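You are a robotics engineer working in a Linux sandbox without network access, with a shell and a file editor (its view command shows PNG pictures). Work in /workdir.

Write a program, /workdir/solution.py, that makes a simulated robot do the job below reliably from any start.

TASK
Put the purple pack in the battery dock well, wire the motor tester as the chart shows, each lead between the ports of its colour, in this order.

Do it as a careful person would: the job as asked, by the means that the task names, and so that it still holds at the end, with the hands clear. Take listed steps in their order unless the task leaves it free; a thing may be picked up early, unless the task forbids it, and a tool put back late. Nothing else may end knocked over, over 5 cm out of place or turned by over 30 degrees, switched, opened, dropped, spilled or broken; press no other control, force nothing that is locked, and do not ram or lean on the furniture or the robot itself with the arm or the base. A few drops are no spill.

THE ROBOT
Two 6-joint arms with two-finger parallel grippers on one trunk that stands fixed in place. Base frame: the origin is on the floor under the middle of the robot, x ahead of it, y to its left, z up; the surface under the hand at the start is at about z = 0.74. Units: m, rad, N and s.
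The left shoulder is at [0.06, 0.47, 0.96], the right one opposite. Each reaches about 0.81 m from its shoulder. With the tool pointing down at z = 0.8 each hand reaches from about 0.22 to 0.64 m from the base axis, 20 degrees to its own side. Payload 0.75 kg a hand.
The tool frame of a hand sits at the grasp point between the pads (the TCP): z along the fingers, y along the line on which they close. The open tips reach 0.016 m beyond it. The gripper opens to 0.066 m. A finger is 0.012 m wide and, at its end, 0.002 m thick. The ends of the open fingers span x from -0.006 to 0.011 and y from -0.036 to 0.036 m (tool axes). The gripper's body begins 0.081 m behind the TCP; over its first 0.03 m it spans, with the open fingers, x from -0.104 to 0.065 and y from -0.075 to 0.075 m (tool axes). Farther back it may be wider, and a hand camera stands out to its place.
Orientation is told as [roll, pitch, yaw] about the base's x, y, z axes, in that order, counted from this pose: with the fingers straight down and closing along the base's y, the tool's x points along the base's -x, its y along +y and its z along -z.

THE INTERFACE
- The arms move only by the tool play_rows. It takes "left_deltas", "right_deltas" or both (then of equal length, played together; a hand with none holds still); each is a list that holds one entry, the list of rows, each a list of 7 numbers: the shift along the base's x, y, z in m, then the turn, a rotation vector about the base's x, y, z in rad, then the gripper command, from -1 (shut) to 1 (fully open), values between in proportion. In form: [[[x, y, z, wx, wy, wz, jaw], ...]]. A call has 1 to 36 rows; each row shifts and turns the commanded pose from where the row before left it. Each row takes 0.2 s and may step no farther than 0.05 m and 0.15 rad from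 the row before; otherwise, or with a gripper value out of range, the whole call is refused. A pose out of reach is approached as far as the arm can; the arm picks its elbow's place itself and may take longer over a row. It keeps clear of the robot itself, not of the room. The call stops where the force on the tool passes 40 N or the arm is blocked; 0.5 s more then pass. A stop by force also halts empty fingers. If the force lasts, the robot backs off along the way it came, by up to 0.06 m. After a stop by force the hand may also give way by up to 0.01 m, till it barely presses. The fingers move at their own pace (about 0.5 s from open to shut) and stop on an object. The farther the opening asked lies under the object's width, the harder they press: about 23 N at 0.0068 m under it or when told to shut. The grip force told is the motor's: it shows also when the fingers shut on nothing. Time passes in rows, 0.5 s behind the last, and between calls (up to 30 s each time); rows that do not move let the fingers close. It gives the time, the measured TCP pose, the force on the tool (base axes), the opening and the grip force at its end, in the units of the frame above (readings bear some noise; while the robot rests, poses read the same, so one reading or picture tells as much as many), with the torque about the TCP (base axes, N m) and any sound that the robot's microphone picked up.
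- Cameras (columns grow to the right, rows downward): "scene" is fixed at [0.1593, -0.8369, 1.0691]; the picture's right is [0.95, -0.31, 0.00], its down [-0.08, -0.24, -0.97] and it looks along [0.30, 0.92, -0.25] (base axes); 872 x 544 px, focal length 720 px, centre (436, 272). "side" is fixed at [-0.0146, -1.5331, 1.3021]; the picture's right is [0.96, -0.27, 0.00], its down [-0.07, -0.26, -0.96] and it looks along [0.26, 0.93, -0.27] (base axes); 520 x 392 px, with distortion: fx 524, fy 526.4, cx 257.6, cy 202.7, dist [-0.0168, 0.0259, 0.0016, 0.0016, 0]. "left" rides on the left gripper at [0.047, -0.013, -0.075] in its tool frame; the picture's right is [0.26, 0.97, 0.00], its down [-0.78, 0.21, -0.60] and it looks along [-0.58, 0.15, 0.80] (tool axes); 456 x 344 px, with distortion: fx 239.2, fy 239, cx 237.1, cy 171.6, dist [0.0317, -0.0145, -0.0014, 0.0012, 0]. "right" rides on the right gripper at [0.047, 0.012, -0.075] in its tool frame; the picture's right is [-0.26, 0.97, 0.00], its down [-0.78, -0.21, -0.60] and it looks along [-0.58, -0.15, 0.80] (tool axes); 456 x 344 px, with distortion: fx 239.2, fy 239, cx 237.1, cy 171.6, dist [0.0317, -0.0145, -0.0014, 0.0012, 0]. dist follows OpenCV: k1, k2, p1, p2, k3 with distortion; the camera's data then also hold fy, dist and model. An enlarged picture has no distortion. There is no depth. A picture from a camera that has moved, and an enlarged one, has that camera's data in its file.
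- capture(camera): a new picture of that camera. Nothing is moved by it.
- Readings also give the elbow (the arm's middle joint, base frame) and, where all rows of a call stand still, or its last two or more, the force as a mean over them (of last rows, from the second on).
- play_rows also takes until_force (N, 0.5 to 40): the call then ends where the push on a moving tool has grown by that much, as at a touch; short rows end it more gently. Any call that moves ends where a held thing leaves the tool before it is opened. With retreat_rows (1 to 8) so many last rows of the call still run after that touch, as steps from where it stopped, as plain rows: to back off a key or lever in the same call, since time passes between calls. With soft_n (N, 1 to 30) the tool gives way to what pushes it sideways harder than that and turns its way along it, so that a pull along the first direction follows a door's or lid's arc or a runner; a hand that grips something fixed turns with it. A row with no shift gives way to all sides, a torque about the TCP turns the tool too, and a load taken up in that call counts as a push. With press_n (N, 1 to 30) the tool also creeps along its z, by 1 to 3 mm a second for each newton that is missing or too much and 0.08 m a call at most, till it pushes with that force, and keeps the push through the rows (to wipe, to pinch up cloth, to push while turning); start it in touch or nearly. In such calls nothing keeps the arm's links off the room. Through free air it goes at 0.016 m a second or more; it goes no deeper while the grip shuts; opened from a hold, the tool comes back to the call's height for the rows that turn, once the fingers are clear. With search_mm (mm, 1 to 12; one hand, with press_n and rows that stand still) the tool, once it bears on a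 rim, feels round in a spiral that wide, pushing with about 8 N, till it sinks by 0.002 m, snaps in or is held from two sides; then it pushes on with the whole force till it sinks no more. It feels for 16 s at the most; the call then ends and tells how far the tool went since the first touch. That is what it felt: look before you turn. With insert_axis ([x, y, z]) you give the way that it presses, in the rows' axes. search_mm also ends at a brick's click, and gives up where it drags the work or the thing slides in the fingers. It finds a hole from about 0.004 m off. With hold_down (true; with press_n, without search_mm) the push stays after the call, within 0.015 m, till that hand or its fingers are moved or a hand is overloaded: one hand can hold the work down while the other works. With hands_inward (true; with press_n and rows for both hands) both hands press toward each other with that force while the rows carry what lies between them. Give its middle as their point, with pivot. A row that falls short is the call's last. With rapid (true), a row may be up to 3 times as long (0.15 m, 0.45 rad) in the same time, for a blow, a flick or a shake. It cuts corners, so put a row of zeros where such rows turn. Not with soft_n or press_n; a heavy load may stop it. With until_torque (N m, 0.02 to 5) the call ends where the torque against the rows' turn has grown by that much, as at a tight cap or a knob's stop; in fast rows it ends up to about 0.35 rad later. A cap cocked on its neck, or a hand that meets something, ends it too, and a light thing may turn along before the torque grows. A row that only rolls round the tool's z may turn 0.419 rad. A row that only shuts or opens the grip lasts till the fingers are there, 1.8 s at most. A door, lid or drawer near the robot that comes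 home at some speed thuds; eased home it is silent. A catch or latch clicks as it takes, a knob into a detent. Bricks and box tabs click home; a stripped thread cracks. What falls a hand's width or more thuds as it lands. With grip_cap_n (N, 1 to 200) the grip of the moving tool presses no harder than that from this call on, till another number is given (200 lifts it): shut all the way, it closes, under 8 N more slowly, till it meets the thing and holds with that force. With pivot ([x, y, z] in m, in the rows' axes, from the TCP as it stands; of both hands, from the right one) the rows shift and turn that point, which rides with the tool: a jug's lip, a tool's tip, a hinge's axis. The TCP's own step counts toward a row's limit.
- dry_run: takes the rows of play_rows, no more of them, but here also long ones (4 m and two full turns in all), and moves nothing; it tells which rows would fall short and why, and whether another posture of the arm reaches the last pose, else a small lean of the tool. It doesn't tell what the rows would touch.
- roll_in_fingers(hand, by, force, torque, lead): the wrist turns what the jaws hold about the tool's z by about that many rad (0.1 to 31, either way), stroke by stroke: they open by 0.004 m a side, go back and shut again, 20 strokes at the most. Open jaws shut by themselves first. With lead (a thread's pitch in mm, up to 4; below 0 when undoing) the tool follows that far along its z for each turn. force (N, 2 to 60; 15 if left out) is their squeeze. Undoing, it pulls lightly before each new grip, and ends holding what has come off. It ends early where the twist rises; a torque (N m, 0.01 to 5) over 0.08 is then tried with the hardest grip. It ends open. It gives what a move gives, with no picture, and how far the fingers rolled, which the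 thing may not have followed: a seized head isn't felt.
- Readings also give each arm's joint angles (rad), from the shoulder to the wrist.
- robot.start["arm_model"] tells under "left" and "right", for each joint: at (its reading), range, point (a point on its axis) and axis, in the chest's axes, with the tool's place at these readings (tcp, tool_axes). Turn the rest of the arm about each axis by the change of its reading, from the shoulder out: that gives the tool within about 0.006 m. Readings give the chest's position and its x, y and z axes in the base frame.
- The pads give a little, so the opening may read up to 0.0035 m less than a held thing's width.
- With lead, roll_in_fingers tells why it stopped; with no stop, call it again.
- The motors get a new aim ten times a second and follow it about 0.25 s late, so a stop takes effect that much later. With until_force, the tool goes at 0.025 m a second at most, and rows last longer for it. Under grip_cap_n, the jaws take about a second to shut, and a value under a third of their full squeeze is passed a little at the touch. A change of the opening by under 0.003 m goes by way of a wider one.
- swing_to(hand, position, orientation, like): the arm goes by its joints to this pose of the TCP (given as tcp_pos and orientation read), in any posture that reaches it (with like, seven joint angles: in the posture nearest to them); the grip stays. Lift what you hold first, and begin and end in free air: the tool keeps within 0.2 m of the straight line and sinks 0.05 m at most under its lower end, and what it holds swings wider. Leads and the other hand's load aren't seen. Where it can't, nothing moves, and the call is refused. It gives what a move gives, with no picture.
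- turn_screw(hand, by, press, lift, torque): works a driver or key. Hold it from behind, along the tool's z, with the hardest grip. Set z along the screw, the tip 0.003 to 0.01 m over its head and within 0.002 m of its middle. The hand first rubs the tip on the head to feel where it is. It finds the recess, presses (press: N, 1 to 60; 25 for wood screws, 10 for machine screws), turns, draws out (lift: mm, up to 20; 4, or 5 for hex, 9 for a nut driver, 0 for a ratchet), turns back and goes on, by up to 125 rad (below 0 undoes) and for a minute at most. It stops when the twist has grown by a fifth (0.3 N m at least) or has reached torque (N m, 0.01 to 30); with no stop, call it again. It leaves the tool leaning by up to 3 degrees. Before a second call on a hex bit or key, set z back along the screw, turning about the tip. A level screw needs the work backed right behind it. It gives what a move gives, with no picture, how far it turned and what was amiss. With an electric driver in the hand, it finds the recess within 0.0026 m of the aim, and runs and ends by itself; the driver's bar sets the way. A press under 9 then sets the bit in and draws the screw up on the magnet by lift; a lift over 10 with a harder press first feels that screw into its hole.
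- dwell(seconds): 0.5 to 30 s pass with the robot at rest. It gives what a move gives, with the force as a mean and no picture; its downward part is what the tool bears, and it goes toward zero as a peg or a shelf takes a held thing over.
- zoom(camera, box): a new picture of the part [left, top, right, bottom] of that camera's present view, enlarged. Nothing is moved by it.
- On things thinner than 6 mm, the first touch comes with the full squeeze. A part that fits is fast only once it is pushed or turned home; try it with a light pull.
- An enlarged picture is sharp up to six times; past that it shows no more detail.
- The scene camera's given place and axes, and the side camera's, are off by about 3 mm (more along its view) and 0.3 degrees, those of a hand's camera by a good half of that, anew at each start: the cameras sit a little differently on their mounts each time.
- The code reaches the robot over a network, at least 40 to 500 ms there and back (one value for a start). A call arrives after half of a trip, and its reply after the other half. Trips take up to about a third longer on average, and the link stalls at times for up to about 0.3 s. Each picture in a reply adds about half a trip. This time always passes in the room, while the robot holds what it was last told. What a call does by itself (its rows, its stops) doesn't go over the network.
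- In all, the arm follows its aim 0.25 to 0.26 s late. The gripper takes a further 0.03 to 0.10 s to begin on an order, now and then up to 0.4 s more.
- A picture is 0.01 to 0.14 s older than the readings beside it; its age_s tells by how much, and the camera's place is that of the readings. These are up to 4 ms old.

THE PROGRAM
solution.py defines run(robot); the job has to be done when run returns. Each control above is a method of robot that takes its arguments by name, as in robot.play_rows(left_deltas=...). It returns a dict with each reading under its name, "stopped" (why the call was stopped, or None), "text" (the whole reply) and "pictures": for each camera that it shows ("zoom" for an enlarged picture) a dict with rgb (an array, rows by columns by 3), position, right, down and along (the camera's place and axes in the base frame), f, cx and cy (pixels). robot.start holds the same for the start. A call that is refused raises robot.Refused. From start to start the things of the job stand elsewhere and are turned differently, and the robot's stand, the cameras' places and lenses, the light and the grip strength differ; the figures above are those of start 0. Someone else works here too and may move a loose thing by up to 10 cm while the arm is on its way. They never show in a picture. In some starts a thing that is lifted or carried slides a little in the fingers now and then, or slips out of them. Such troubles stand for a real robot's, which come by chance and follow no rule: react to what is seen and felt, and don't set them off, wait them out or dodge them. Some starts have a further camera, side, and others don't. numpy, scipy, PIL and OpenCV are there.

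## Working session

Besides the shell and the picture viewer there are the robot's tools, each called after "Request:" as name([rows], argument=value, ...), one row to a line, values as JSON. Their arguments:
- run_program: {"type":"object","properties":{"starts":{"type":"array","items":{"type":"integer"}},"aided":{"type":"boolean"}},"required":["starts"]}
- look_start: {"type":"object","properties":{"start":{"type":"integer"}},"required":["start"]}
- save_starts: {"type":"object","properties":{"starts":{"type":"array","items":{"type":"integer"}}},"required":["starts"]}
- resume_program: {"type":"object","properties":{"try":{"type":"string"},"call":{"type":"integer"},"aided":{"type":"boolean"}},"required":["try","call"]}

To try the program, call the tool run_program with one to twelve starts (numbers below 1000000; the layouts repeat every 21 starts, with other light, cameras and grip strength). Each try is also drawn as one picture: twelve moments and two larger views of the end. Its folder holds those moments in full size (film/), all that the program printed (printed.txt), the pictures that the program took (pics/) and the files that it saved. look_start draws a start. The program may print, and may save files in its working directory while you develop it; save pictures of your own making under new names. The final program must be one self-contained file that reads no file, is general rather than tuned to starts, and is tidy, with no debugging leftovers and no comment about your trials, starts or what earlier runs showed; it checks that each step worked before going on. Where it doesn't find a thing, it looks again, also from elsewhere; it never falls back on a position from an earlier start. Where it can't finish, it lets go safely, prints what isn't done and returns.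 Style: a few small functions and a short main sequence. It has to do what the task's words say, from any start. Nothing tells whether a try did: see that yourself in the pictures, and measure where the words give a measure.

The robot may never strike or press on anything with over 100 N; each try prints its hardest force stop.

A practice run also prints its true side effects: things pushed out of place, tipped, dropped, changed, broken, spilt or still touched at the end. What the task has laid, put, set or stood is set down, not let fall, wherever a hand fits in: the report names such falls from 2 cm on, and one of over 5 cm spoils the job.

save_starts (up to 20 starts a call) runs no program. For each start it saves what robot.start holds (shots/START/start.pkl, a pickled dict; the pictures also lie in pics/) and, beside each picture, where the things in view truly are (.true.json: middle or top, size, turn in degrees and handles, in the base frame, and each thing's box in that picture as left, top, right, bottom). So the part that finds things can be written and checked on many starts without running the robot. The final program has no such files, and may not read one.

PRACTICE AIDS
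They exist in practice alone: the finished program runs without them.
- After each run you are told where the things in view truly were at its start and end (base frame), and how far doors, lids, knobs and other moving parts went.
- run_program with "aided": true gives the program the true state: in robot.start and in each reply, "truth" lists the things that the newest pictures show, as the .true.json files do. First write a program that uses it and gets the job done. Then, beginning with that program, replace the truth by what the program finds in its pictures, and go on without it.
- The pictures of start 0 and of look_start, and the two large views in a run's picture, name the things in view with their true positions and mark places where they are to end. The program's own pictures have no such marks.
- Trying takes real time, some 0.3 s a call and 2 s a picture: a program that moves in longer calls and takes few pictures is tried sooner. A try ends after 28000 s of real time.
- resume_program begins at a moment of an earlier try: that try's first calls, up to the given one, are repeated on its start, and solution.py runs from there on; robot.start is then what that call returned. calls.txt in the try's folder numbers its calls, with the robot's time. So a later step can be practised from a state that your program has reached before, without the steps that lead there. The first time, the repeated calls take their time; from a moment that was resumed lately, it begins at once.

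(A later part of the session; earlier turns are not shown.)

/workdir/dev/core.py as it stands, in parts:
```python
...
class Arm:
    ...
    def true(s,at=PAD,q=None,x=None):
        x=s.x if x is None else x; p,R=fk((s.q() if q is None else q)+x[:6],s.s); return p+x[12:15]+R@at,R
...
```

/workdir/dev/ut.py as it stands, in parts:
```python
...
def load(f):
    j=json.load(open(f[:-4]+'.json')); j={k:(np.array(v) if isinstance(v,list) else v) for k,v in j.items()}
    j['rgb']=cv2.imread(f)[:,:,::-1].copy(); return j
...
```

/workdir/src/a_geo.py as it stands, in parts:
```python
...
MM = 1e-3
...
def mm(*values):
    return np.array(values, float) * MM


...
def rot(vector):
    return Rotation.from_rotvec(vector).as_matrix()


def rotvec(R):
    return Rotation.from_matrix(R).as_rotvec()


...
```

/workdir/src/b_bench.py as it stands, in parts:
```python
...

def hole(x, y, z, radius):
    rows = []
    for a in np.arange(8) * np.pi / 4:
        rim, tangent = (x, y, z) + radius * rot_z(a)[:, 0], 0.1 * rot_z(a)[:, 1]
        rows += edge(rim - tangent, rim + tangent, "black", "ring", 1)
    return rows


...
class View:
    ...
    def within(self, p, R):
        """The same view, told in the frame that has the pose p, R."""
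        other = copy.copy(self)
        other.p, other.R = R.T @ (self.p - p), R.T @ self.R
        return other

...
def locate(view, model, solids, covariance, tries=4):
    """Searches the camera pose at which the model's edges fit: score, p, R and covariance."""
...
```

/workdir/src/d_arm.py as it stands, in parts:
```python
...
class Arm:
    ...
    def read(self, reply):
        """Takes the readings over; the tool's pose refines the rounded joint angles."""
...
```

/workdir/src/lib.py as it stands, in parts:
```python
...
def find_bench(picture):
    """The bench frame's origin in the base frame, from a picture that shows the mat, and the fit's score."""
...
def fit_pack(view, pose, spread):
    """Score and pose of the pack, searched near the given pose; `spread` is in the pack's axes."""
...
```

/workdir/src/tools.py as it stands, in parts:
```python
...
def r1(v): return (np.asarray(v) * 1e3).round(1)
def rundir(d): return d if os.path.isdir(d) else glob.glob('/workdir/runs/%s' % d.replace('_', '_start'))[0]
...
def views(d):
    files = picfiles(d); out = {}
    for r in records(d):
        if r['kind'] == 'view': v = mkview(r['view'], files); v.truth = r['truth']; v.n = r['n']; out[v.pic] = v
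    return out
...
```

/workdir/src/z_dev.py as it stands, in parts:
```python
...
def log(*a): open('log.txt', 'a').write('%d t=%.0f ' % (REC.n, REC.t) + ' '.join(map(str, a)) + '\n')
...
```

```bash
cd /workdir/src; cat g_pack.py h_leads.py
```

```text
# ---------------------------------------------------------------- docking the pack

def sight_pack(bench, arm, views):
    """The pack's pose, from a new view aimed at the place where these views show it."""
    score, pose = max(map(find_pack, views), key=lambda found: found[0])
    for heading in (20, 80, -30) if score else ():
        bench.depth = max(0.1, pose[0][0] + 0.055)
        score, seen = find_pack(look_at(bench, arm, pose[0] + UP * 0.025, 0.13, heading, 5))
        if score > 40 and np.linalg.norm(seen[0] - pose[0]) < 0.03:
            return seen
        pose = seen or pose
    raise Setback("the pack is not in sight")


def track_pack(arm, pose):
    score, pose = fit_pack(arm.look(), pose, np.r_[mm(2, 2, 2), 0.03, 0.05, 0.03])
    if score < 22:
        raise Setback("the pack is not where it was")
    return pose


def is_docked(pose):
    miss = difference(pose, DOCKED)
    return bool(np.all(np.abs(miss) < np.r_[mm(4, 4, 3), 0.07, 0.05, 0.07]))


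def check_pack_grip(arm):
    if not 42 * MM < arm.gap < 49 * MM:
        raise Setback("the pack is not between the fingers")


def grasp_pack(bench, arm, pose, pad, axes):
    arm.opening = FULL_OPENING
    for height in (0.065, 0.025):
        travel(bench, arm, pose[0] + pose[1] @ pad + UP * height, pose[1] @ axes, least=height)
        pose = track_pack(arm, pose)
    p, R = pose[0] + pose[1] @ pad, pose[1] @ axes
    arm.move((p + UP * 5 * MM, R), speed=0.4)
    arm.nudge(p, R)
    arm.settle(p, R, tolerance=1.2 * MM)
    arm.grip(0, grip_cap_n=200)
    check_pack_grip(arm)


def lower_pack(arm, goal, pad, axes):
    """Measures the pack in the fingers and lowers it till it stands on the goal; off a rim it lifts and tries anew."""
    at, turn = PAD - axes.T @ pad, axes.T
    for shift in mm((0, 0, 0), (0, 0, 0), (1.5, 0, 0), (-1.5, 0, 0), (0, 1.5, 0), (0, -1.5, 0)):
        check_pack_grip(arm)
        pose = track_pack(arm, (arm.pose(at)[0], arm.pose()[1] @ turn))
        p, R = arm.pose(np.zeros(3))
        at, turn = R.T @ (pose[0] - p), R.T @ pose[1]
        p, R = goal[0] + shift, goal[1] @ turn.T
        arm.descend(p + UP * 13.5 * MM, R, at)
        arm.shift(p + UP * 9 * MM, at)
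        for height, push in ((5, 0.5), (1, 0.5), (-1, 1), (-2, 2)):
            arm.nudge(p + UP * max(height * MM, arm.pose(at)[0][2] - p[2] - 5 * MM), R, at, push)
        if arm.pose(at)[0][2] < p[2] + 2.5 * MM:
            return
        arm.move((p + UP * 19 * MM, R), at=at, speed=0.3)
    raise Setback("the pack does not go down")


def release_pack(arm):
    arm.nudge(*arm.pose(), push=0)
    arm.grip(FULL_OPENING)
    arm.lift(0.05)


def move_pack(bench, arm, pose):
    cost, grip, way, goal = plan_pack(bench, arm, pose)
    if cost == np.inf:
        raise Setback("no way to carry the pack")
    grasp_pack(bench, arm, pose, *grip)
    arm.move(*[(p + R @ grip[0], R @ grip[1]) for p, R in way], speed=0.7)
    lower_pack(arm, goal, *grip)
    release_pack(arm)
    return arm.look()


def dock_pack(bench):
    arm, views = bench.arms[1], []
    for attempt in range(8):
        try:
            pose = sight_pack(bench, arm, views or survey(bench, arm, vary=attempt > 0))
            if is_docked(pose):
                bench.note_docked(*pose)
                return True
            views = [move_pack(bench, arm, pose)]
        except Setback as setback:
            print("pack:", setback)
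            let_go(bench)
            views = []
    return False


# ---------------------------------------------------------------- finding a plug

MIDDLE = mm(-120, 170, 0)


def clutter(views, places):
    """How little of the bare mat the views show at these places, from 0 to 1."""
    seen = np.array([view.shows(places) for view in views])
    bare = np.array([sample(greenness(view.rgb), view.pixel(places)) for view in views])
    return 1 - ((bare * seen).sum(0) / (seen.sum(0) + 0.01)).mean()


def rate_plugs(bench, views, colour, wanted):
    """Cost, arm and plug for each loose plug that the views show; the wanted arm is preferred."""
    anchor, beside = bench.anchor(colour), mm(*itertools.product((-17, -13, -9, 9, 13, 17), (-6, 0, 6)))
    for plug in bench.loose_plugs(views, colour, *((MIDDLE, 0.5) if anchor is None else (anchor, 0.22)))[:4]:
        places = plug.p + beside @ [unit(np.cross(plug.axis, UP)), plug.axis]
        misses = sum(np.linalg.norm(plug.p - place) < 0.02 for place in bench.misses)
        cost = 4 * clutter(views, places) + 2 * misses + 12 * ramp(plug.score, 0.45, 0.2)
        for arm in bench.arms if plug.score > 0.22 else []:
            yield cost + plan_grasp(bench, arm, plug).cost + 3.5 * (arm is not wanted), arm, plug


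def look_around(bench, target, looks):
    """Views of the target by the arm that gets there best; a look is distance, heading and lean."""
    arm = min(bench.arms, key=lambda arm: arm.side * (target[1] - arm.errors[13]) + 0.08 * arm.parked)
    spin = len(bench.misses) and bench.rng.uniform(-20, 20)
    return [look_at(bench, arm, target, distance, heading * arm.side + spin, lean) for distance, heading, lean in looks]


def searches(bench, colour):
    """Ever wider sets of views in which a loose plug of the colour may show."""
    yield bench.overview if bench.hint is None else look_around(bench, bench.hint, [(0.15, 75, 0), (0.13, -10, 0)])
    anchor = bench.anchor(colour)
    if anchor is not None:
        yield look_around(bench, anchor * [1, 1, 0] - X * 0.05, [(0.26, -15, 0), (0.24, 70, 0), (0.19, 10, 35)])
    for arm in sorted(bench.arms, key=lambda arm: arm.parked):
        survey(bench, arm, vary=True)
        yield bench.overview


def choose_plug(bench, colour, wanted):
    """The arm and the loose plug that promise the best grasp, and the views that show it."""
    choices = [(np.inf,)]
    for views in searches(bench, colour):
        choices += [(*choice, views) for choice in rate_plugs(bench, views, colour, wanted)]
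        choice = min(choices, key=lambda choice: choice[0])
        if choice[0] < 10:
            break
    if choice[0] == np.inf:
        raise Setback("no plug within reach" if choices[1:] else "no plug in sight")
    return choice[1:]


def follow_plug(bench, views, plug, reach):
    """The plug found anew in close views."""
    found = bench.loose_plugs(views, plug.colour, plug.p, reach)
    plug = max(found, key=lambda other: other.score - 3 * np.linalg.norm(other.p - plug.p), default=None)
    if plug is None or plug.score < 0.28:
        raise Setback("the plug is not where it was")
    bench.hint = plug.p
    return plug


def fit_lying(views, plug):
    """The exact pose of a loose plug; a flat one may lie on any of its sides."""
    spread = np.r_[mm(1, 1, 1.5), 0.06, 0.06, 0.25 if plug.keyed else 0.01]
    rolls = np.arange(4 if plug.keyed else 1) * np.pi / 4
    return max((fit_plug(views, Plug(plug.colour, plug.p, plug.R @ rot_z(roll)), spread) for roll in rolls),
               key=lambda fit: fit.score)


# ---------------------------------------------------------------- handling a plug

def close_in(bench, arm, plug, views):
    """Brings the open fingers up to the plug with a look at each stage; gives its exact pose."""
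    if views is bench.overview:
        heading = heading_of(needed(plan_grasp(bench, arm, plug), "to grasp from").R)
        views = [look_at(bench, arm, plug.p, 0.1, heading - 65 * np.sign(heading - 25 * arm.side), 0)]
        seen = follow_plug(bench, views, plug, 0.12)
        plug = plug if np.linalg.norm(views[0].pixel(seen.p) - views[0].pixel(plug.p)) < 8 else seen
    arm.opening = opening_for(plug)
    for distance, loyalty in ((0.055, 0), (0.02, 0.5)):
        grasp = needed(plan_grasp(bench, arm, plug, loyalty), "to grasp from")
        travel(bench, arm, grasp.p - grasp.R[:, 2] * distance, grasp.R, least=grasp.p[2] + 0.7 * distance)
        views = [*views[-2:], arm.look(close=distance < 0.03)]
        plug = fit_lying(views, follow_plug(bench, views, plug, 0.025))
    return plug


def grasp_plug(bench, arm, plug, views):
    """Picks the plug up, and measures how it sits in the fingers."""
    bench.hint = plug.p
    bench.misses.append(plug.p)
    plug = close_in(bench, arm, plug, views)
    grasp = needed(plan_grasp(bench, arm, plug, 4), "to grasp from")
    arm.move(*[(grasp.p - grasp.R[:, 2] * distance, grasp.R) for distance in mm(13, 6)], speed=0.5)
    arm.settle(grasp.p - grasp.R[:, 2] * 4 * MM, grasp.R, tolerance=2 * MM, tries=2)
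    arm.nudge(grasp.p, grasp.R, push=0)
    arm.settle(grasp.p, grasp.R, tolerance=1.3 * MM, tries=2, push=0)
    held = plug.within(*arm.pose(np.zeros(3)))
    arm.grip(0, grip_cap_n=200)
    if not 2 * held.size[0] - 3 * MM < arm.gap < 2 * held.size[1] + 0.2 * MM:
        raise Setback("the fingers have not shut on the plug alone")
    arm.held = held.gripped(arm.gap)
    arm.move((arm.pose()[0] + UP * 0.035, arm.pose()[1]), speed=0.6)
    measure_held(arm)


def measure_held(arm, play=0.15):
    """Measures the plug's pose in the fingers from a close view; `play` is how far it may have turned in them."""
    if not -3 * MM < arm.gap - arm.held.girth < 0.2 * MM:
        raise Setback("the plug is not squarely between the fingers")
    view = arm.look(close=True)
    view = view.within(*view.tool)
    view.free = np.ones_like(view.free)
    expected = arm.held.gripped(arm.gap)
    sideways = np.abs(expected.R[1]) > 0.7
    spread = np.r_[np.where(sideways, 1, [2, 2, 3]) * MM, np.where(sideways, play, [0.02, 0.02, 0.04])]
    held = fit_plug([view], expected, spread)
    if held.score < 0.25:
        raise Setback("the plug cannot be made out in the fingers")
    arm.held = held
    if not -6 * MM < (PAD - held.p) @ held.axis < 5 * MM:
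        raise Setback("the plug is held too near its end")


def pivot(bench, arm):
    """Lowers the loosely held plug's tail onto a box's edge, which tips it toward the fingers' line."""
    pose = needed(plan_pivot(bench, arm, bench.anchor(arm.held.colour)), "to pivot in")
    edge = pose.p + pose.R @ (EDGE_AFTER + mm(0, 0, 5) - PAD), pose.R
    travel(bench, arm, *edge, at=EDGE_BEFORE, least=0.05)
    arm.look()
    arm.settle(*edge, EDGE_BEFORE - mm(0, 0, 4), tolerance=1.2 * MM)
    arm.grip(0, grip_cap_n=8)
    for share in np.linspace(0.3, 1, 7):
        arm.nudge(*edge, EDGE_BEFORE + (EDGE_AFTER - EDGE_BEFORE) * share, push=0)
    arm.grip(0, grip_cap_n=200)
    arm.move(*[(edge[0] + pose.R @ mm(x, 0, -z), pose.R) for x, z in ((8, 1), (20, 40))], at=EDGE_AFTER, speed=0.5)
    turn = rot_y(np.radians(50 - arm.held.slant))
    arm.held = Plug(arm.held.colour, PAD + turn @ (arm.held.p - PAD), turn @ arm.held.R)
    measure_held(arm, 0.25)


def lay_down(bench, arm):
    """Lays the held plug on bare mat: before its partner if that is in, else where both arms reach it."""
    anchor = bench.anchor(arm.held.colour)
    if anchor is None:
        places = [np.r_[np.array([x, arm.side * y]) + arm.errors[12:14], 0] for x in (0.3, 0.33, 0.36, 0.39) for y in (0.02, 0.07)]
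    else:
        places = [np.array([min(anchor[0] - 0.125, -0.095), anchor[1] + y, 0]) for y in mm(-50, -25, 0, 25, 50)]
    patch = mm(*itertools.product(range(-24, 25, 8), range(-30, 31, 10), [0]))
    spots = sorted(((6 * clutter(bench.overview, place + patch), place) for place in places), key=lambda spot: spot[0])
    azimuth = arm.side * np.pi / 2 if anchor is None else np.pi
    pose = needed(plan_release(bench, arm, arm.held, spots[:3], azimuth), "to lay the plug down in")
    travel(bench, arm, pose.p + UP * 0.012, pose.R, least=0.07)
    arm.move((pose.p, pose.R), speed=0.3)
    arm.grip(opening_for(arm.held))
    arm.held, bench.hint = None, pose.p * [1, 1, 0]
    arm.back_off(0.05)


def let_go(bench):
    """After a setback: lays a held plug down, and opens the fingers."""
    for arm in bench.arms:
        try:
            if arm.held and arm.gap > 5 * MM:
                arm.move((arm.pose()[0] + UP * 0.025, arm.pose()[1]), speed=0.4)
                lay_down(bench, arm)
        except Setback as setback:
            print("letting go:", setback)
        if arm.opening == 0:
            arm.grip(0.024, grip_cap_n=200)
        arm.held = None


# ---------------------------------------------------------------- plugging in

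def trail_lead(bench, arm, port):
    """Lifts the lead clear of the others and lands its far plug aside of the hand's way to the port.

    That is on the mat, or on the tester's top where the lead is too short to reach the mat.
    """
    if port.p[0] > 0.04:
        landing, side, lean = mm(-32, 128, 34), -1, 30
    else:
        landing, side, lean = np.array([-0.165, port.p[1] - 0.075 * arm.side, 0]), -arm.side, 0
    hang, R = landing + mm(-10, -48 * side, 205 - 0.7 * lean), tool(80 * side, lean)
    travel(bench, arm, hang + UP * 0.02, R, least=hang[2] + 0.02)
    inward = unit((port.p - landing) * [1, 1, 0])
    arm.move((hang, R), (landing + inward * 0.075 + UP * 0.115, tool(50 * side, 20 + lean / 2)), speed=0.5)
    bench.hint = np.r_[port.p[:2], landing[2]] - inward * 0.125


def find_hole(arm, port, stance):
    """Dips the pin into the port; after a miss it tries the places around."""
    tip, R = arm.held.tip, stance @ arm.held.R.T
    for shift in mm((0, 0), (1.4, 0), (-1.4, 0), (0, 1.4), (0, -1.4), (2.8, 0), (-2.8, 0)):
        p = port.p + rot_z(np.radians(heading_of(R))) @ np.r_[shift, 0]
        arm.descend(p + UP * 1.5 * MM, R, tip)
        arm.shift(p - UP * 3 * MM, tip)
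        for push in (1.5, 4):
            arm.nudge(np.r_[arm.pose(tip)[0][:2], p[2] - 4.5 * MM], arm.pose()[1], tip, push)
            if arm.pose(tip)[0][2] < p[2] - 2.8 * MM:
                return
        arm.nudge(*arm.pose(), push=0)
    raise Setback("the pin does not find the port")


def press_home(arm, port, stance):
    """Pushes harder step by step till the plug snaps in."""
    tip, R, force = arm.held.tip, stance @ arm.held.R.T, 2
    for _ in range(24):
        before = arm.pose(tip)[0][2]
        arm.nudge(np.r_[port.p[:2], before - 2.5 * MM], R, tip, force)
        sunk = before - arm.pose(tip)[0][2]
        if "snap" in arm.sounds or force > 21:
            break
        force = force + 2.5 if sunk < MM else max(force - 2, 1) if sunk > 3.5 * MM else force
    arm.nudge(np.r_[port.p[:2], arm.pose(tip)[0][2] - MM], R, tip, force)
    arm.nudge(*arm.pose(), push=0)


def is_seated(view, port):
    plug = fit_plug([view], port.seat, np.r_[mm(0.4, 0.4, 3), 0.02, 0.02, 0.03])
    return plug.score > 0.25 and abs(plug.p[2] - port.seat.p[2]) < 1.6 * MM


def insert(bench, arm, port):
    stance = needed(plan_insertion(bench, arm, port, arm.held), "to plug in from").R @ arm.held.R
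    travel(bench, arm, port.p + UP * 0.022, stance @ arm.held.R.T, at=arm.held.tip, least=0.056)
    arm.look()
    measure_held(arm)
    arm.move((port.p + UP * 11 * MM, stance @ arm.held.R.T), at=arm.held.tip, speed=0.4)
    measure_held(arm, 0.05)
    arm.sounds = []
    find_hole(arm, port, stance)
    press_home(arm, port, stance)
    arm.grip(arm.held.girth + 7 * MM)
    arm.held = None
    arm.back_off(0.045)
    port.filled = is_seated(arm.look(close=True), port) or arm.sounds[-1:] == ["snap"]
    if not port.filled:
        bench.hint = port.p
        raise Setback("the plug is not right home")


# ---------------------------------------------------------------- wiring

def plug_in(bench, arm, port):
    """Brings a loose plug of the port's colour into it; one that only the other arm reaches is passed over."""
    for _ in range(4):
        taker, plug, views = choose_plug(bench, port.colour, arm)
        grasp_plug(bench, taker, plug, views)
        if taker is arm:
            break
        lay_down(bench, taker)
    else:
        raise Setback("the plug cannot be passed over")
    for limit in (57, 65):
        if arm.held.slant > limit or plan_insertion(bench, arm, port, arm.held).cost == np.inf:
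            pivot(bench, arm)
    if not 33 < arm.held.slant < 65:
        raise Setback("the plug sits askew in the fingers")
    if bench.anchor(port.colour) is None:
        trail_lead(bench, arm, port)
    insert(bench, arm, port)
    bench.misses = []


def wire(bench, colour):
    ports, bench.hint, bench.misses = bench.leads[colour], None, []
    arm = min(bench.arms, key=lambda arm: sum(plan_insertion(bench, arm, port).cost for port in ports))
    ports.sort(key=lambda port: arm.side * port.p[1], reverse=colour == "white")
    for _ in range(SETBACKS):
        try:
            for port in ports:
                if not port.filled:
                    plug_in(bench, arm, port)
            return True
        except Setback as setback:
            print(f"{colour} lead, {port.name} port:", setback)
            let_go(bench)
    return False


SETBACKS = 4


def start_up(robot):
    origin, _ = find_bench(robot.start["pictures"]["scene"])
    return Bench([Arm(robot, name, origin) for name in ("left", "right")])


def run(robot):
    bench = start_up(robot)
    if dock_pack(bench):
        survey(bench, bench.arms[0], vary=False)
        for colour in bench.leads:
            wire(bench, colour)
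    for arm in bench.arms:
        park(bench, arm)
```

```bash
cd /workdir/src; cat z_dev.py x5.py x6.py tools.py; cat ../mk.sh; cat sm.sh; ls ../ ../dev; ls ../tries 2>/dev/null | tail -30
```

```text
# ======== development only
import pickle, time, os, glob, traceback
np.set_printoptions(precision=4, suppress=True, linewidth=190, legacy='1.25')
def log(*a): open('log.txt', 'a').write('%d t=%.0f ' % (REC.n, REC.t) + ' '.join(map(str, a)) + '\n')
def r1(v): return '[' + ' '.join('%.1f' % x for x in np.asarray(v) * 1e3) + ']'
class Recorder:
    def __init__(s, robot):
        global REC; REC = s
        s.robot, s.start, s.Refused, s.n, s.pics, s.t = robot, robot.start, robot.Refused, 0, 0, robot.start.get('t', 0)
        s.truth = robot.start.get('truth'); s.f = open('rec.pkl', 'wb'); s.origin = None; s.scene_pic = robot.start.get('pictures', {}).get('scene')
        for t in s.truth or []:
            if 'dock' in t['name']: s.origin = np.r_[t['top'][:2], .74]
    def keep(s, **kw): pickle.dump(dict(n=s.n, pic=s.pics, truth=s.truth, origin=s.origin, **kw), s.f); s.f.flush()
    def __getattr__(s, name):
        def call(**kw):
            r = getattr(s.robot, name)(**kw); s.n += 1; s.t = r.get('t', s.t); s.truth = r.get('truth', s.truth); s.pics += len(r.get('pictures', {}))
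            ex = {k: v for k, v in r.items() if k in ('heard', 'stopped') and v}
            if ex: log('   !', ex)
            s.keep(kind='call', name=name, kw=kw, r={k: v for k, v in r.items() if k not in ('pictures', 'text', 'truth')})
            return r
        return call
def slim(v): return {k: x for k, x in v.__dict__.items() if k not in ('rgb', 'log', 'free', 'smooth')} | dict(mask=cv2.imencode('.png', np.uint8(v.free * 255))[1])
def fat(d):
    v = View.__new__(View); v.__dict__.update(d); v.rgb = cv2.imdecode(d['png'], 1); v.smooth = cv2.GaussianBlur(v.rgb.astype(np.float32), (0, 0), 0.8)
    v.log = np.log(v.smooth + 25); v.free = cv2.imdecode(d['mask'], 0).astype(np.float32) / 255; return v
def hl(R):
    e = Rotation.from_matrix(R @ FINGERS_DOWN).as_euler('xyz', degrees=True); return '%d/%d/%d' % (round(e[2]), round(-e[1]), round(e[0]))
def trace(name, after=None, before=None, owner=None):
    f = getattr(owner, name) if owner else globals()[name]
    def g(*a, **kw):
        if before: before(*a, **kw)
        r = f(*a, **kw)
        if after:
            try: after(r, *a, **kw)
            except Exception: log(traceback.format_exc())
        return r
    setattr(owner, name, g) if owner else globals().__setitem__(name, g)
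S = {}
def true_near(colour, p):
    out = []
    for t in REC.truth or []:
        if t['name'] == colour + ' plug' and REC.origin is not None:
            y, k = np.radians([t['yaw'], t['tilt']]); d = np.array([-np.sin(y) * np.sin(k), np.cos(y) * np.sin(k), -np.cos(k)])
            out.append((np.array(t['centre']) - REC.origin + d * (.019 - t['size'][2] / 2), d))
    return min(out, key=lambda t: np.linalg.norm(t[0] - p), default=None)
def ps(p):
    s = '%s az%.0f dip%.0f s%.2f' % (r1(p.p), np.degrees(np.arctan2(p.axis[1], p.axis[0])), -np.degrees(np.arcsin(p.axis[2])), p.score)
    if p.keyed: s += ' roll%.0f' % np.degrees(np.arcsin(p.R[2, 1]))
    t = true_near(p.colour, p.p)
    return s + (' err %s %.0fd' % (r1(p.p - t[0]), np.degrees(np.arccos(min(t[1] @ p.axis, 1)))) if t and np.linalg.norm(t[0] - p.p) < .04 else '')
def after_look(v, s, *a, **kw):
    v.pic = REC.pics; v.gap = s.gap; REC.keep(kind='view', view=slim(v))
    log('    look', s.name, 'pic', v.pic, v.located and '%.0f' % S['score'], 'corr', r1(s.pose()[0] - S['before']), 'at', r1(s.pose()[0]), hl(s.pose()[1]), 'gap %.1f' % (s.gap * 1e3))
trace('look', after_look, lambda s, *a, **kw: S.update(before=s.pose()[0]), Arm)
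trace('locate', lambda r, *a, **kw: S.update(score=r[0]))
def after_fit(r, views, *a):
    REC.keep(kind='fit', plug=(r.colour, r.p, r.R, r.score), pics=[v.pic for v in views], local=abs(views[0].p[2] + .075) < .012); S['fit'] = r
trace('fit_plug', after_fit)
def after_held(h, arm, *a):
    h = arm.held; p, R = arm.pose(np.zeros(3)); t = true_near(h.colour, p); s = ''
    if t: s = 'tip err %s true slant %.0f' % (r1(p + R @ h.tip - t[0] - t[1] * h.size[2]), np.degrees(np.arctan2(t[1] @ R[:, 0], t[1] @ R[:, 2])))
    log('  held', r1(h.p), 'slant %.0f yaw %.1f s%.2f' % (h.slant, np.degrees(h.axis[1]), h.score), s)
trace('measure_held', after_held)
trace('loose_plugs', lambda r, *a: (log('  found', ' | '.join(ps(p) for p in r[:3])), REC.keep(kind='found', plugs=[(p.colour, p.p, p.R, p.score) for p in r[:3]], pics=[v.pic for v in a[1]])), owner=Bench)
trace('choose_plug', lambda r, *a: log(' chosen', r[0].name, r1(r[1].p)))
trace('fit_lying', lambda r, *a: log('  fit', ps(r)))
trace('plan_grasp', lambda r, b, arm, plug, *a: log('  grasp plan', arm.name, '%.1f' % r.cost, r.cost < 99 and (r1(r.p) + ' ' + hl(r.R) + ' slant %.0f' % plug.within(r.p, r.R).slant)))
trace('grip', lambda r, arm, o, **kw: log('   grip %.0f gap %.1f' % (o * 1e3, arm.gap * 1e3), r1(arm.pose()[0])), owner=Arm)
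trace('shift', lambda r, s, p, at: log('      shift to', r1(p), 'off', r1(s.pose(at)[0] - p)), owner=Arm)
trace('find_hole', lambda r, arm, port, *a: log('  IN HOLE', r1(arm.pose(arm.held.tip)[0] - port.p)))
trace('press_home', lambda r, arm, port, *a: log('  HOME', r1(arm.pose(arm.held.tip)[0] - port.p + UP * (arm.held.size[2] - FRONT))))
for name in ('plan_pivot', 'plan_release'): trace(name, lambda r, *a, name=name: log(' ', name, '%.1f' % r.cost, r.cost < 99 and (r1(r.p) + ' ' + hl(r.R))))
trace('plan_pack', lambda r, *a: log(' plan_pack %.1f' % r[0], r[1] and hl(r[1][1]), r1(r[3][0])))
def after_pack(r, *a):
    s = ''
    for t in REC.truth or []:
        if 'pack' in t['name'] and r[1]: s = 'err %s yaw %s tilt %s' % (r1(r[1][0] + r[1][1] @ mm(0, 0, 12.5) - t['centre'] + REC.origin), t['yaw'] + 90, t['tilt'])
    log('  pack %.0f' % r[0], r1(r[1][0]), np.degrees(rotvec(r[1][1])).round(1), s)
trace('fit_pack', after_pack)
trace('is_seated', lambda r, v, port: log('  seated', r, r1(S['fit'].p - port.seat.p), ps(S['fit'])))
def after_follow(r, s, path, at=PAD, push=None):
    REC.keep(kind='follow', hand=s.name, path=path, q=s.q, command=s.command, load=s.load, trail=s.trail, push=push, err=s.pose(at)[0] - s.pose(at, path[-1])[0])
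trace('follow', after_follow, owner=Arm)
def after_nudge(r, s, p, R, at=PAD, push=None):
    log('      nudge' if push is None else '      push %.1f' % push, 'to', r1(p), 'off', r1(s.pose(at)[0] - p), *(() if push is None else ('F', s.reply[s.name + '_contact_force'], 'gap %.1f' % (s.gap * 1e3))))
trace('nudge', after_nudge, owner=Arm)
def snapshot(bench, *a):
    d = dict(bench.__dict__); d.pop('held', None); d['overview'] = [slim(v) | dict(png=cv2.imencode('.png', v.rgb)[1]) for v in bench.overview]
    d['arms'] = [{k: v for k, v in a.__dict__.items() if k != 'robot'} | dict(held=None, reply={k: v for k, v in a.reply.items() if k != 'pictures'}) for a in bench.arms]
    d['leads'] = {c: [p.__dict__ for p in ports] for c, ports in bench.leads.items()}; d['origin'] = REC.origin; d['scene_pic'] = REC.scene_pic
    pickle.dump(d, open('snap_%d.pkl' % REC.n, 'wb'))
def restore(robot, run, n):
    d = pickle.load(open(glob.glob('/workdir/runs/%s/snap_%d.pkl' % (run.replace('_', '_start'), n))[0], 'rb')); b = Bench([]); REC.n = n; REC.origin = d.pop('origin'); REC.scene_pic = d.pop('scene_pic')
    b.__dict__.update(d); b.overview = [fat(v) for v in d['overview']]; b.leads = {c: [Port(**p) for p in ports] for c, ports in d['leads'].items()}; b.arms = []
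    for s in d['arms']: a = Arm.__new__(Arm); a.__dict__.update(s); a.robot = robot; b.arms.append(a)
    return b
trace('plug_in', before=lambda b, arm, port, *a: (snapshot(b), log('== PLUG', port.colour, port.name, arm.name, 'cpu %.0f' % time.process_time())))
trace('move_pack', before=lambda b, *a: (snapshot(b), log('== PACK')))
def setback_init(s, *a): Exception.__init__(s, *a); log('** SETBACK', *a)
Setback.__init__ = setback_init
def scene(centre, size):
    v = View(REC.scene_pic); u = v.pixel(centre + REC.origin); h = size * v.f / np.linalg.norm(centre + REC.origin - v.p)
    REC.zoom(camera='scene', box=[float(x) for x in np.clip(np.r_[u - [1.5 * h, h], u + [1.5 * h, h]], 0, [872, 544] * 2)]); log('    scene pic', REC.pics)
trace('start_up', lambda b, *a: REC.origin is None and setattr(REC, 'origin', -b.arms[0].errors[12:]))
_run = run
def run(robot):
    _run(Recorder(robot))
SETBACKS = 2
trace('trail_lead', lambda r, b, arm, port: scene(port.p + mm(-50, 0, 50), .13))
trace('insert', lambda r, b, arm, port: scene(port.p + mm(-40, 0, 30), .12))
def run(robot):
    robot = Recorder(robot); bench = restore(robot, '018_1', 54)
    wire(bench, 'white')
trace('wire', lambda r, b, colour: (log('== WIRED', colour, r), scene(mm(-30, 170, 30), .2)))
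import sys, glob, os, pickle, json
sys.path[:0] = ['/workdir', '/workdir/src']
os.system('cd /workdir/src; cat [a-h]_*.py > lib.py')
from lib import *
import lib
from mont import mont
np.set_printoptions(precision=4, suppress=True, linewidth=190, legacy='1.25')
def r1(v): return (np.asarray(v) * 1e3).round(1)
def rundir(d): return d if os.path.isdir(d) else glob.glob('/workdir/runs/%s' % d.replace('_', '_start'))[0]
def records(d):
    f = open(rundir(d) + '/rec.pkl', 'rb'); out = []
    while True:
        try: out.append(pickle.load(f))
        except Exception: return out
def picfiles(d):
    fs = [f for f in sorted(glob.glob(rundir(d) + '/pics/*.png'), key=lambda f: int(os.path.basename(f).split('_')[0])) if '/000_' not in f]; n = max(r['pic'] for r in records(d)); return fs[len(fs) - n:] if 0 < len(fs) - n < 3 else fs
def mkview(s, files):
    v = View.__new__(View); v.__dict__.update(s); v.rgb = cv2.imread(files[s['pic'] - 1])[:, :, ::-1].copy()
    v.smooth = cv2.GaussianBlur(v.rgb.astype(np.float32), (0, 0), 0.8); v.log = np.log(v.smooth + 25); v.free = cv2.imdecode(s['mask'], 0).astype(np.float32) / 255; return v
def views(d):
    files = picfiles(d); out = {}
    for r in records(d):
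        if r['kind'] == 'view': v = mkview(r['view'], files); v.truth = r['truth']; v.n = r['n']; out[v.pic] = v
    return out
def origin_of(truth):
    o = np.array([t for t in truth if 'dock' in t['name']][0]['top']); o[2] = .74; return o
def true_plugs(truth, c):
    o = origin_of(truth); out = []
    for t in truth:
        if t['name'] == c + ' plug':
            y, k = np.radians([t['yaw'], t['tilt']]); d = np.array([-np.sin(y) * np.sin(k), np.cos(y) * np.sin(k), -np.cos(k)])
            out.append((np.array(t['centre']) - o + d * (.019 - t['size'][2] / 2), d))
    return out
def show(v, label='', gamma=1, mask=False):
    im = (255 * (v.rgb[:, :, ::-1] / 255.)**gamma).astype(np.uint8).copy()
    if mask: cv2.drawContours(im, cv2.findContours(np.uint8(v.free < .5), cv2.RETR_LIST, cv2.CHAIN_APPROX_NONE)[0], -1, (255, 0, 255), 1)
    cv2.putText(im, '%s %s' % (getattr(v, 'pic', ''), label), (3, 14), 0, .5, (0, 255, 255), 1); return im
def draw(im, v, plug, col=(0, 255, 255), k=1):
    for u in v.pixel(outline(v, plug)[0]): cv2.circle(im, tuple(int(round(x)) for x in (u + .5) * k - .5), 0 if k < 2 else 1, col, -1)
cd /workdir/src; cat [a-h]_*.py > lib.py; cat lib.py z_dev.py $1.py > ../solution.py
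#!/bin/sh
# compact summary of runs: sm.sh 020
for d in /workdir/runs/$1*; do echo "-- $(basename $d)"; python3 - $d <<'P'
import sys,re
out=''
for l in open(sys.argv[1]+'/log.txt'):
    n,t,rest=l.split(' ',2) if l[0].isdigit() else ('','',l); rest=rest.strip()
    if rest.startswith('== PLUG'): w=rest.split(); out+=('\n' if w[2] not in out.split('\n')[-1][:12] else ' | ')+'%s %s %s@%s'%(w[2],w[3][0],w[4][0].upper(),n)
    elif rest.startswith('== PACK'): out+='PACK@'+n+' '
    elif rest.startswith('** SETBACK'): out+=' **%s@%s**'%(rest[11:],n)
    elif rest.startswith('chosen'): out+=' '+rest.split()[1][0]
    elif rest.startswith('plan_pivot'): out+='p'
    elif rest.startswith('plan_release'): out+='-lay'
    elif rest.startswith('held'): last=re.search(r'slant (\S+)',rest)[1]; dips=0
    elif rest.startswith('shift'): dips=globals().get('dips',0)+1
    elif rest.startswith('IN HOLE'): out+=' s%s d%d'%(last,dips//4)
    elif rest.startswith('!'): out+=' '+re.sub(r"[{}'!]|heard: ",'',rest).strip()
    elif rest.startswith('seated'): out+=' %s%s'%(rest.split()[1][0],re.search(r' s(\S+)',rest)[1][1:])
    elif rest.startswith('== WIRED'): out+=' => %s %s'%(rest.split()[-1],t)
    elif rest.startswith('=='): out+=' '+rest
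print(out)
P
done
../:
dev
last.sh
mk.sh
mont.py
pics
pm.py
runs
shots
solution.py
src
start0
v

../dev:
ba.py
base.py
common.py
common_old.py
core.py
core_old.py
e1.py
e2.py
e3.py
e4.py
e5.py
e6.py
e7.py
e8.py
e9.py
jl.py
kin.py
loc.py
old13
old18
old20
stiff.py
stiff2.py
t_bench.py
ut.py
views.pkl
```

View /workdir/start0/pics/000_scene.png

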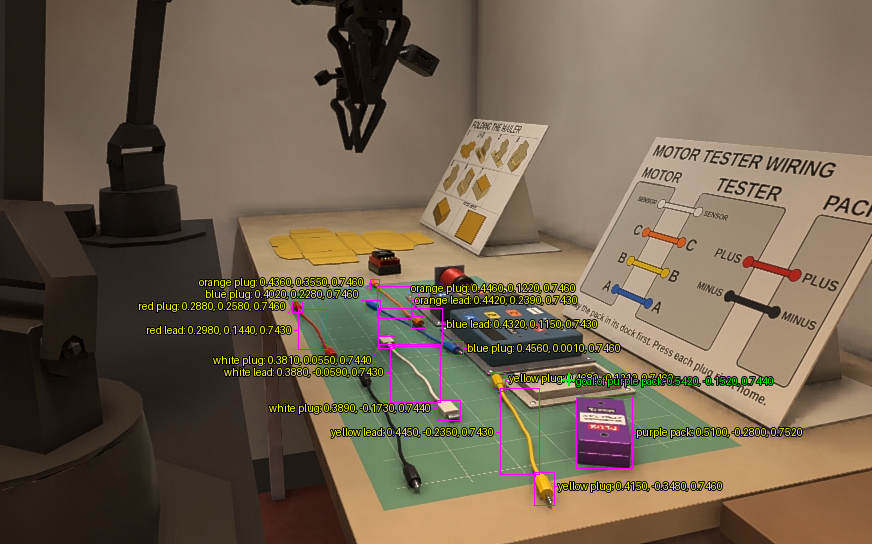

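```bash
cd /workdir/src; cat > t_fb.py <<'E'
from tools import *
for n in list(range(100,120)):
    s = pickle.load(open('/workdir/shots/%d/start.pkl' % n, 'rb'))
    tr = None
    for f in glob.glob('/workdir/shots/%d/**/*.true.json' % n, recursive=True):
        j = json.load(open(f)); j = j if isinstance(j, list) else j.get('things', j)
        for t in j:
            if 'dock' in t['name']: tr = np.r_[t['top'][:2], .74]
    out = []
    for cam in ('scene', 'side'):
        if cam in s['pictures']:
            o, sc = find_bench(s['pictures'][cam]); out.append('%s %.0f %s' % (cam, sc, r1(o - tr) if tr is not None else o))
    print(n, *out)
E
python3 t_fb.py; grep -h "  fit " ../runs/020*/log.txt | grep -o " s0\.[0-9]*" | sort | uniq -c | awk '{printf "%s:%s ", $2, $1}'; echo; grep -h "  held " ../runs/020*/log.txt | grep -o " s0\.[0-9]*" | sort | uniq -c | awk '{printf "%s:%s ", $2, $1}'
```

```text
100 scene 569 [-3.7  7.4 -6.1] side 367 [-0.7 -2.2 -3.7]
101 scene 481 [-4.6 -0.1  1.1] side 330 [ 0.1 -1.6 -1.2]
102 scene 520 [-0.5 -1.4 -0.3] side 350 [ 0.3 -0.2 -2.8]
103 scene 586 [3.5 2.6 5.2] side 253 [-1.8  3.5 -2.3]
104 scene 623 [-3.3 -6.9 -0.3] side 310 [-0.6 -0.2 -1.5]
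105 scene 426 [2.1 2.3 1. ] side 251 [-0.4  1.6  0.2]
106 scene 460 [ 0.  -0.4  1. ] side 318 [ 1.7 -1.1 -0.9]
107 scene 417 [0.8 0.5 1.9] side 360 [ 1.  -5.  -3.6]
108 scene 504 [-1.1  2.6  0.3] side 211 [-1.5 -1.5 -1.8]
109 scene 475 [ 0.8 -1.8 -1.8] side 309 [-0.6 -0.6 -3.8]
110 scene 443 [ 0.4 -0.9 -1.9] side 302 [-1.7 -1.3 -3.5]
111 scene 491 [-3.5 -1.3 -0.4] side 384 [-2.7  0.6 -2.5]
112 scene 559 [ 1.3  4.  -3. ] side 335 [-1.1 -1.1 -4.4]
113 scene 473 [3.5 2.  0.2] side 278 [ 4.2  2.3 -2.7]
114 scene 459 [-1.8 -1.1 -1.5] side 292 [ 0.3 -1.1 -1.7]
115 scene 473 [ 3.9 -6.2  0.8] side 250 [ 2.1 -3.3  0.7]
116 scene 477 [-2.  -4.5 -0.9] side 292 [ 0.6 -1.1 -1.2]
117 scene 420 [ 3.2 -0.5  2.9] side 309 [ 2.2 -0.7 -1.4]
118 scene 609 [-1.9 -0.9 -0.1] side 236 [-3.2  0.  -1.9]
119 scene 500 [-2.6 -1.9  0.8] side 236 [-0.8 -2.3 -1.4]
s0.19:1 s0.28:1 s0.33:1 s0.37:1 s0.38:1 s0.40:3 s0.41:3 s0.42:4 s0.43:3 s0.45:8 s0.46:5 s0.47:7 s0.48:6 s0.49:4 s0.50:4 s0.51:10 s0.52:6 s0.53:8 s0.54:5 s0.55:5 s0.56:1 s0.57:5 s0.58:1 s0.59:2 s0.60:3 s0.63:4 s0.65:1 s0.66:2 s0.68:1 s0.69:1 s0.70:1 s0.71:1 s0.74:1 
s0.28:1 s0.30:1 s0.31:1 s0.32:2 s0.33:1 s0.34:1 s0.35:1 s0.36:5 s0.37:3 s0.38:2 s0.39:7 s0.40:8 s0.41:8 s0.42:10 s0.43:7 s0.44:16 s0.45:13 s0.46:10 s0.47:11 s0.48:8 s0.49:13 s0.50:13 s0.51:5 s0.52:8 s0.53:4 s0.54:4 s0.55:3 s0.56:3 s0.57:2 s0.58:2 s0.61:1 
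```

```bash
cd /workdir/src; cat > t_tmp.py <<'E'
from tools import *
# how well is the pack seen in the hover views before plugging into it?
for run in ('020_1', '020_4', '020_8'):
    L = open(rundir(run) + '/log.txt').read().split('\n'); V = views(run)
    docked = [l for l in L if '  pack ' in l][-1]; print(run, docked)
    import re
    m = re.findall(r'\[([^\]]*)\]', docked); p = np.array(m[0].split(), float) * MM; R = rot(np.radians(np.array(m[1].split(), float)))
    cur = None
    for i, l in enumerate(L):
        if '== PLUG' in l: cur = l.split()[4:6]
        if 'IN HOLE' in l and cur[1] == 'pack':
            pics = [int(x.split('pic ')[1].split()[0]) for x in L[:i] if ' look ' in x][-3:]
            for k in pics:
                sc, pose = fit_pack(V[k], (p, R), np.r_[mm(1.5, 1.5, 0.5), 0.005, 0.005, 0.02])
                print('  ', cur, k, '%.0f' % sc, r1(pose[0] - p), np.degrees(rotvec(pose[1] @ R.T)).round(1), 'ports', [r1(pose[0] + pose[1] @ mm(s, 0, 25) - p - R @ mm(s, 0, 25)) for s in (35, -35)], V[k].rgb.shape)
E
python3 t_tmp.py
```

```text
020_1 39 t=46   pack 60 [1.3 -0.2 3.3] [ 0.2 -0.7  0.5] err [1.2 0.7 -0.2] yaw 0.0 tilt 0
   ['red', 'pack'] 115 9 [-1.5 -0.1 -0.3] [-0.  -0.   0.1] ports [array([-1.5,  0. , -0.2]), array([-1.5, -0.1, -0.3])] (347, 456, 3)
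   ['red', 'pack'] 116 3 [ 0.   0.1 -0. ] [-0.   0.   0.2] ports [array([ 0. ,  0.2, -0. ]), array([ 0., -0.,  0.])] (347, 456, 3)
   ['red', 'pack'] 117 6 [-3.4  0.1 -0.7] [ 0.  -0.  -0.3] ports [array([-3.4, -0.1, -0.7]), array([-3.4,  0.3, -0.7])] (347, 456, 3)
   ['black', 'pack'] 137 42 [1.  1.  0.4] [ 0.  -0.  -0.9] ports [array([1. , 0.5, 0.4]), array([1. , 1.6, 0.4])] (347, 456, 3)
   ['black', 'pack'] 138 47 [1.4 1.  0.1] [-0.1  0.3 -1.3] ports [array([ 1.6,  0.2, -0.1]), array([1.6, 1.8, 0.3])] (347, 456, 3)
   ['black', 'pack'] 139 38 [0.9 1.  0.2] [-0.  -0.2 -1.1] ports [array([0.8, 0.3, 0.3]), array([0.8, 1.7, 0.1])] (347, 456, 3)
020_4 39 t=61   pack 56 [1.7 0.0 3.4] [-0.2 -2.  -0.4] err [0.2 0.0 -0.1] yaw 0.0 tilt 0
   ['red', 'pack'] 110 8 [-1.   0.4 -0.2] [-0.   0.   0.1] ports [array([-1. ,  0.4, -0.2]), array([-1. ,  0.4, -0.2])] (347, 456, 3)
   ['red', 'pack'] 111 1 [-0.7  0.3 -0.1] [-0.   0.   0.1] ports [array([-0.7,  0.4, -0.2]), array([-0.7,  0.2, -0.1])] (347, 456, 3)
   ['red', 'pack'] 112 12 [-1.1  0.1 -0.2] [ 0.  -0.   0.1] ports [array([-1.1,  0.2, -0.2]), array([-1.1,  0.1, -0.2])] (347, 456, 3)
   ['black', 'pack'] 132 38 [-0.1  0.7 -0.2] [-0.   0.2  1. ] ports [array([ 0. ,  1.3, -0.4]), array([ 0. ,  0.1, -0.1])] (347, 456, 3)
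   ['black', 'pack'] 133 32 [-0.1  0.8 -0.2] [-0.   0.3  1. ] ports [array([-0. ,  1.4, -0.4]), array([-0. ,  0.1, -0. ])] (347, 456, 3)
   ['black', 'pack'] 134 38 [ 0.1  0.6 -0.3] [-0.   0.3  1. ] ports [array([ 0.2,  1.3, -0.5]), array([ 0.2, -0. , -0.1])] (347, 456, 3)
020_8 40 t=61   pack 73 [-1.0 0.6 3.5] [0.6 0.4 0.4] err [0.1 0.4 -0.0] yaw 0.0 tilt 0
   ['red', 'pack'] 117 20 [1.  0.2 0.3] [-0.1 -0.1  0.2] ports [array([0.9, 0.4, 0.4]), array([0.9, 0.1, 0.3])] (347, 456, 3)
   ['red', 'pack'] 118 7 [1.8 0.1 0.4] [ 0. -0. -0.] ports [array([1.8, 0.1, 0.4]), array([1.8, 0.1, 0.4])] (347, 456, 3)
   ['red', 'pack'] 119 15 [ 0.7 -0.1  0.5] [-0.1 -0.1  0.3] ports [array([0.6, 0.1, 0.6]), array([ 0.6, -0.3,  0.5])] (347, 456, 3)
   ['black', 'pack'] 139 26 [-0.   0.9  0.1] [-0.  -0.1  0.2] ports [array([-0.1,  1. ,  0.2]), array([-0.1,  0.8,  0.1])] (347, 456, 3)
   ['black', 'pack'] 140 39 [0.4 0.9 0.1] [-0.1 -0.1  0.3] ports [array([0.4, 1.1, 0.1]), array([0.4, 0.8, 0. ])] (347, 456, 3)
   ['black', 'pack'] 141 31 [0.5 0.9 0.3] [-0.1 -0.   0.1] ports [array([0.5, 1. , 0.3]), array([0.5, 0.9, 0.2])] (347, 456, 3)
```

```bash
cd /workdir/src; cat see.py | head -20; python3 see.py 020_1 115,117,137 3 1
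```

```text
"""see.py run pics [cols] [scale]: pictures with the last fit (yellow), finds (magenta) and bench model (cyan)"""
from tools import *
d=sys.argv[1]; pics=[]
for t in sys.argv[2].split(','):
    a=t.split('-'); pics+=range(int(a[0]),int(a[-1])+1)
cols=int(sys.argv[3]) if len(sys.argv)>3 else 4; k=float(sys.argv[4]) if len(sys.argv)>4 else 1
R=records(d); files=picfiles(d); V={r['pic']:r['view'] for r in R if r['kind']=='view'}; ims=[]
for n in pics:
    if n not in V:
        im=cv2.imread(files[n-1]); im=cv2.resize(im,(int(456*k),int(456*k*im.shape[0]/im.shape[1]))); cv2.putText(im,str(n),(3,14),0,.5,(0,255,255),1); ims.append(im); continue
    v=mkview(V[n],files); im=cv2.resize(show(v,gamma=.85),None,fx=k,fy=k,interpolation=cv2.INTER_CUBIC if k>1 else cv2.INTER_AREA)
    m=BENCH[(BENCH[:,2]>.03)]; m=m[v.shows(m[:,:3])]
    for u in v.pixel(m[:,:3]): cv2.circle(im,tuple(int(round(x)) for x in (u+.5)*k-.5),0,(255,255,0),-1)
    for r in R:
        if r['kind']=='found' and r['pics'][-1]==n or r['kind']=='found' and len(r['pics'])==2 and n in r['pics']:
            for p in r['plugs'][:1]: draw(im,v,Plug(*p),(255,0,255),k)
        if r['kind']=='fit' and r['pics'][-1]==n: draw(im,v.within(*v.tool) if r['local'] else v,Plug(*r['plug']),k=k)
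    ims.append(im)
mont(ims,'/workdir/v/a.png',cols)
```

View /workdir/v/a.png

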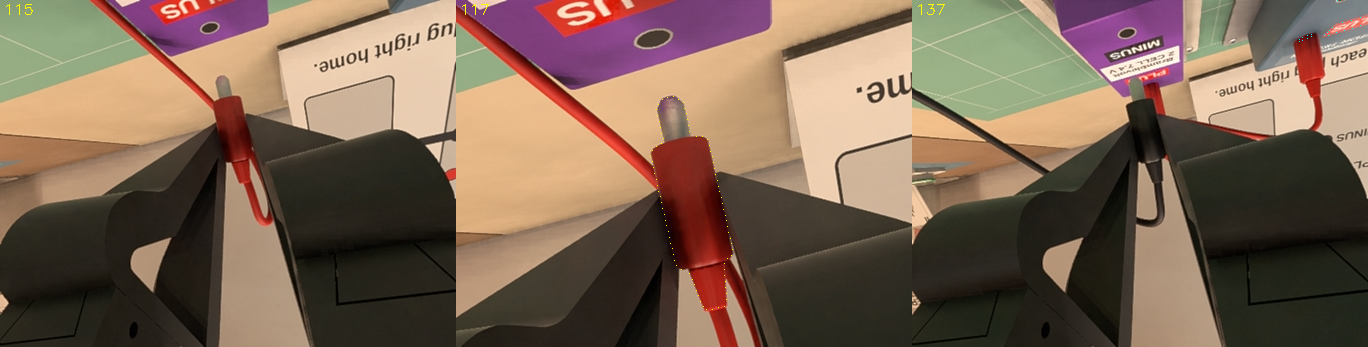

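```bash
cd /workdir/src; python3 - <<'E'
import re
s=open('b_bench.py').read()
s=s.replace('''def hole(x, y, z, radius):
    rows = []
    for a in np.arange(8) * np.pi / 4:''','''def hole(x, y, z, radius, count=8):
    rows = []
    for a in np.arange(count) * 2 * np.pi / count:''')
open('b_bench.py','w').write(s)
E
cat > t_tmp.py <<'E'
from tools import *
import re
SOCKET = np.array(hole(0, 0, 0, 3.05, 32))
for run in ('020_1', '020_4', '020_8', '018_1', '019_1'):
    try: L = open(rundir(run) + '/log.txt').read().split('\n'); V = views(run)
    except Exception: continue
    d = [l for l in L if '  pack ' in l]
    if not d: continue
    docked = d[-1]; print(run, docked)
    m = re.findall(r'\[([^\]]*)\]', docked); p = np.array(m[0].split(), float) * MM; R = rot(np.radians(np.array(m[1].split(), float)))
    cur = None
    for i, l in enumerate(L):
        if '== PLUG' in l: cur = l.split()[4:6]
        if 'IN HOLE' in l and cur[1] == 'pack':
            pics = [int(x.split('pic ')[1].split()[0]) for x in L[:i] if ' look ' in x][-3:]
            port = p + R @ mm(35 if cur[0] == 'red' else -35, 0, 25); port[2] = .029
            print('  ', cur, l.split(' ', 2)[2], [x.split(' ', 2)[2] for x in L[i:] if 'HOME' in x or 'seated' in x][:2])
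            for k in pics:
                v = V[k]; sc, eye, _, _ = locate(v.within(port, np.eye(3)), SOCKET, [], np.diag([2.5e-3, 2.5e-3, 1e-4, 1e-4, 1e-4, 1e-4])**2)
                print('      ', k, '%.0f' % sc, r1(v.p - eye - port))
E
python3 t_tmp.py
```

```text
020_1 39 t=46   pack 60 [1.3 -0.2 3.3] [ 0.2 -0.7  0.5] err [1.2 0.7 -0.2] yaw 0.0 tilt 0
   ['red', 'pack']   IN HOLE [-0.5 0.3 -5.3] ['  HOME [-2.7 -0.3 -1.7]', '  seated True [-0.0 -0.7 -0.8] [36.0 -0.7 42.2] az81 dip89 s0.45']
       115 10 [-1.3  0.1 -0. ]
       116 7 [-3.7  0.1 -0. ]
       117 16 [-5.   0.1 -0. ]
   ['black', 'pack']   IN HOLE [0.7 0.3 -4.7] ['  HOME [-1.1 -0.5 0.1]', '  seated True [0.0 -0.9 -0.3] [-33.9 -1.5 42.7] az83 dip89 s0.40']
       137 9 [ 0.8  1.7 -0. ]
       138 24 [0.3 2.  0. ]
       139 21 [-0.2  1.9 -0. ]
020_4 39 t=61   pack 56 [1.7 0.0 3.4] [-0.2 -2.  -0.4] err [0.2 0.0 -0.1] yaw 0.0 tilt 0
   ['red', 'pack']   IN HOLE [1.6 1.3 -4.1] ['  HOME [-1.5 -0.8 0.8]', '  seated True [-0.1 -1.2 0.4] [35.7 -1.3 43.4] az88 dip88 s0.35']
       110 10 [ 0.4  0.2 -0. ]
       111 0 [ 0. -0. -0.]
       112 20 [0.1 0.1 0. ]
   ['black', 'pack']   IN HOLE [-0.5 -0.8 -2.9] ['  HOME [-3.5 -0.6 -0.5]', '  seated True [-0.0 -1.1 -1.2] [-34.2 -0.8 41.8] az84 dip88 s0.43']
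       132 10 [-1.2  0.1 -0. ]
       133 17 [-1.7  0.1 -0. ]
       134 24 [-1.8  0.  -0. ]
020_8 40 t=61   pack 73 [-1.0 0.6 3.5] [0.6 0.4 0.4] err [0.1 0.4 -0.0] yaw 0.0 tilt 0
   ['red', 'pack']   IN HOLE [0.9 -0.6 -3.2] ['  HOME [-0.0 0.7 1.9]', '  seated True [0.0 1.3 1.1] [34.1 1.8 44.1] az-79 dip89 s0.51 err [0.1 -0.1 0.1] 3d']
       117 8 [1.8 0.3 0. ]
       118 20 [1.2 0.1 0. ]
       119 12 [1.6 0.1 0. ]
   ['black', 'pack']   IN HOLE [0.1 0.1 -3.2] ['  HOME [-0.2 0.2 1.4]', '  seated True [-0.0 1.6 0.5] [-35.9 1.7 43.5] az-78 dip89 s0.50']
       139 8 [ 0.5  0.9 -0. ]
       140 15 [-0.   0.8  0. ]
       141 14 [ 0.5  1.  -0. ]
018_1 41 t=50   pack 66 [2.2 1.7 2.2] [-0.  -0.6 -0. ] err [1.1 0.7 -1.3] yaw 0.0 tilt 0
```

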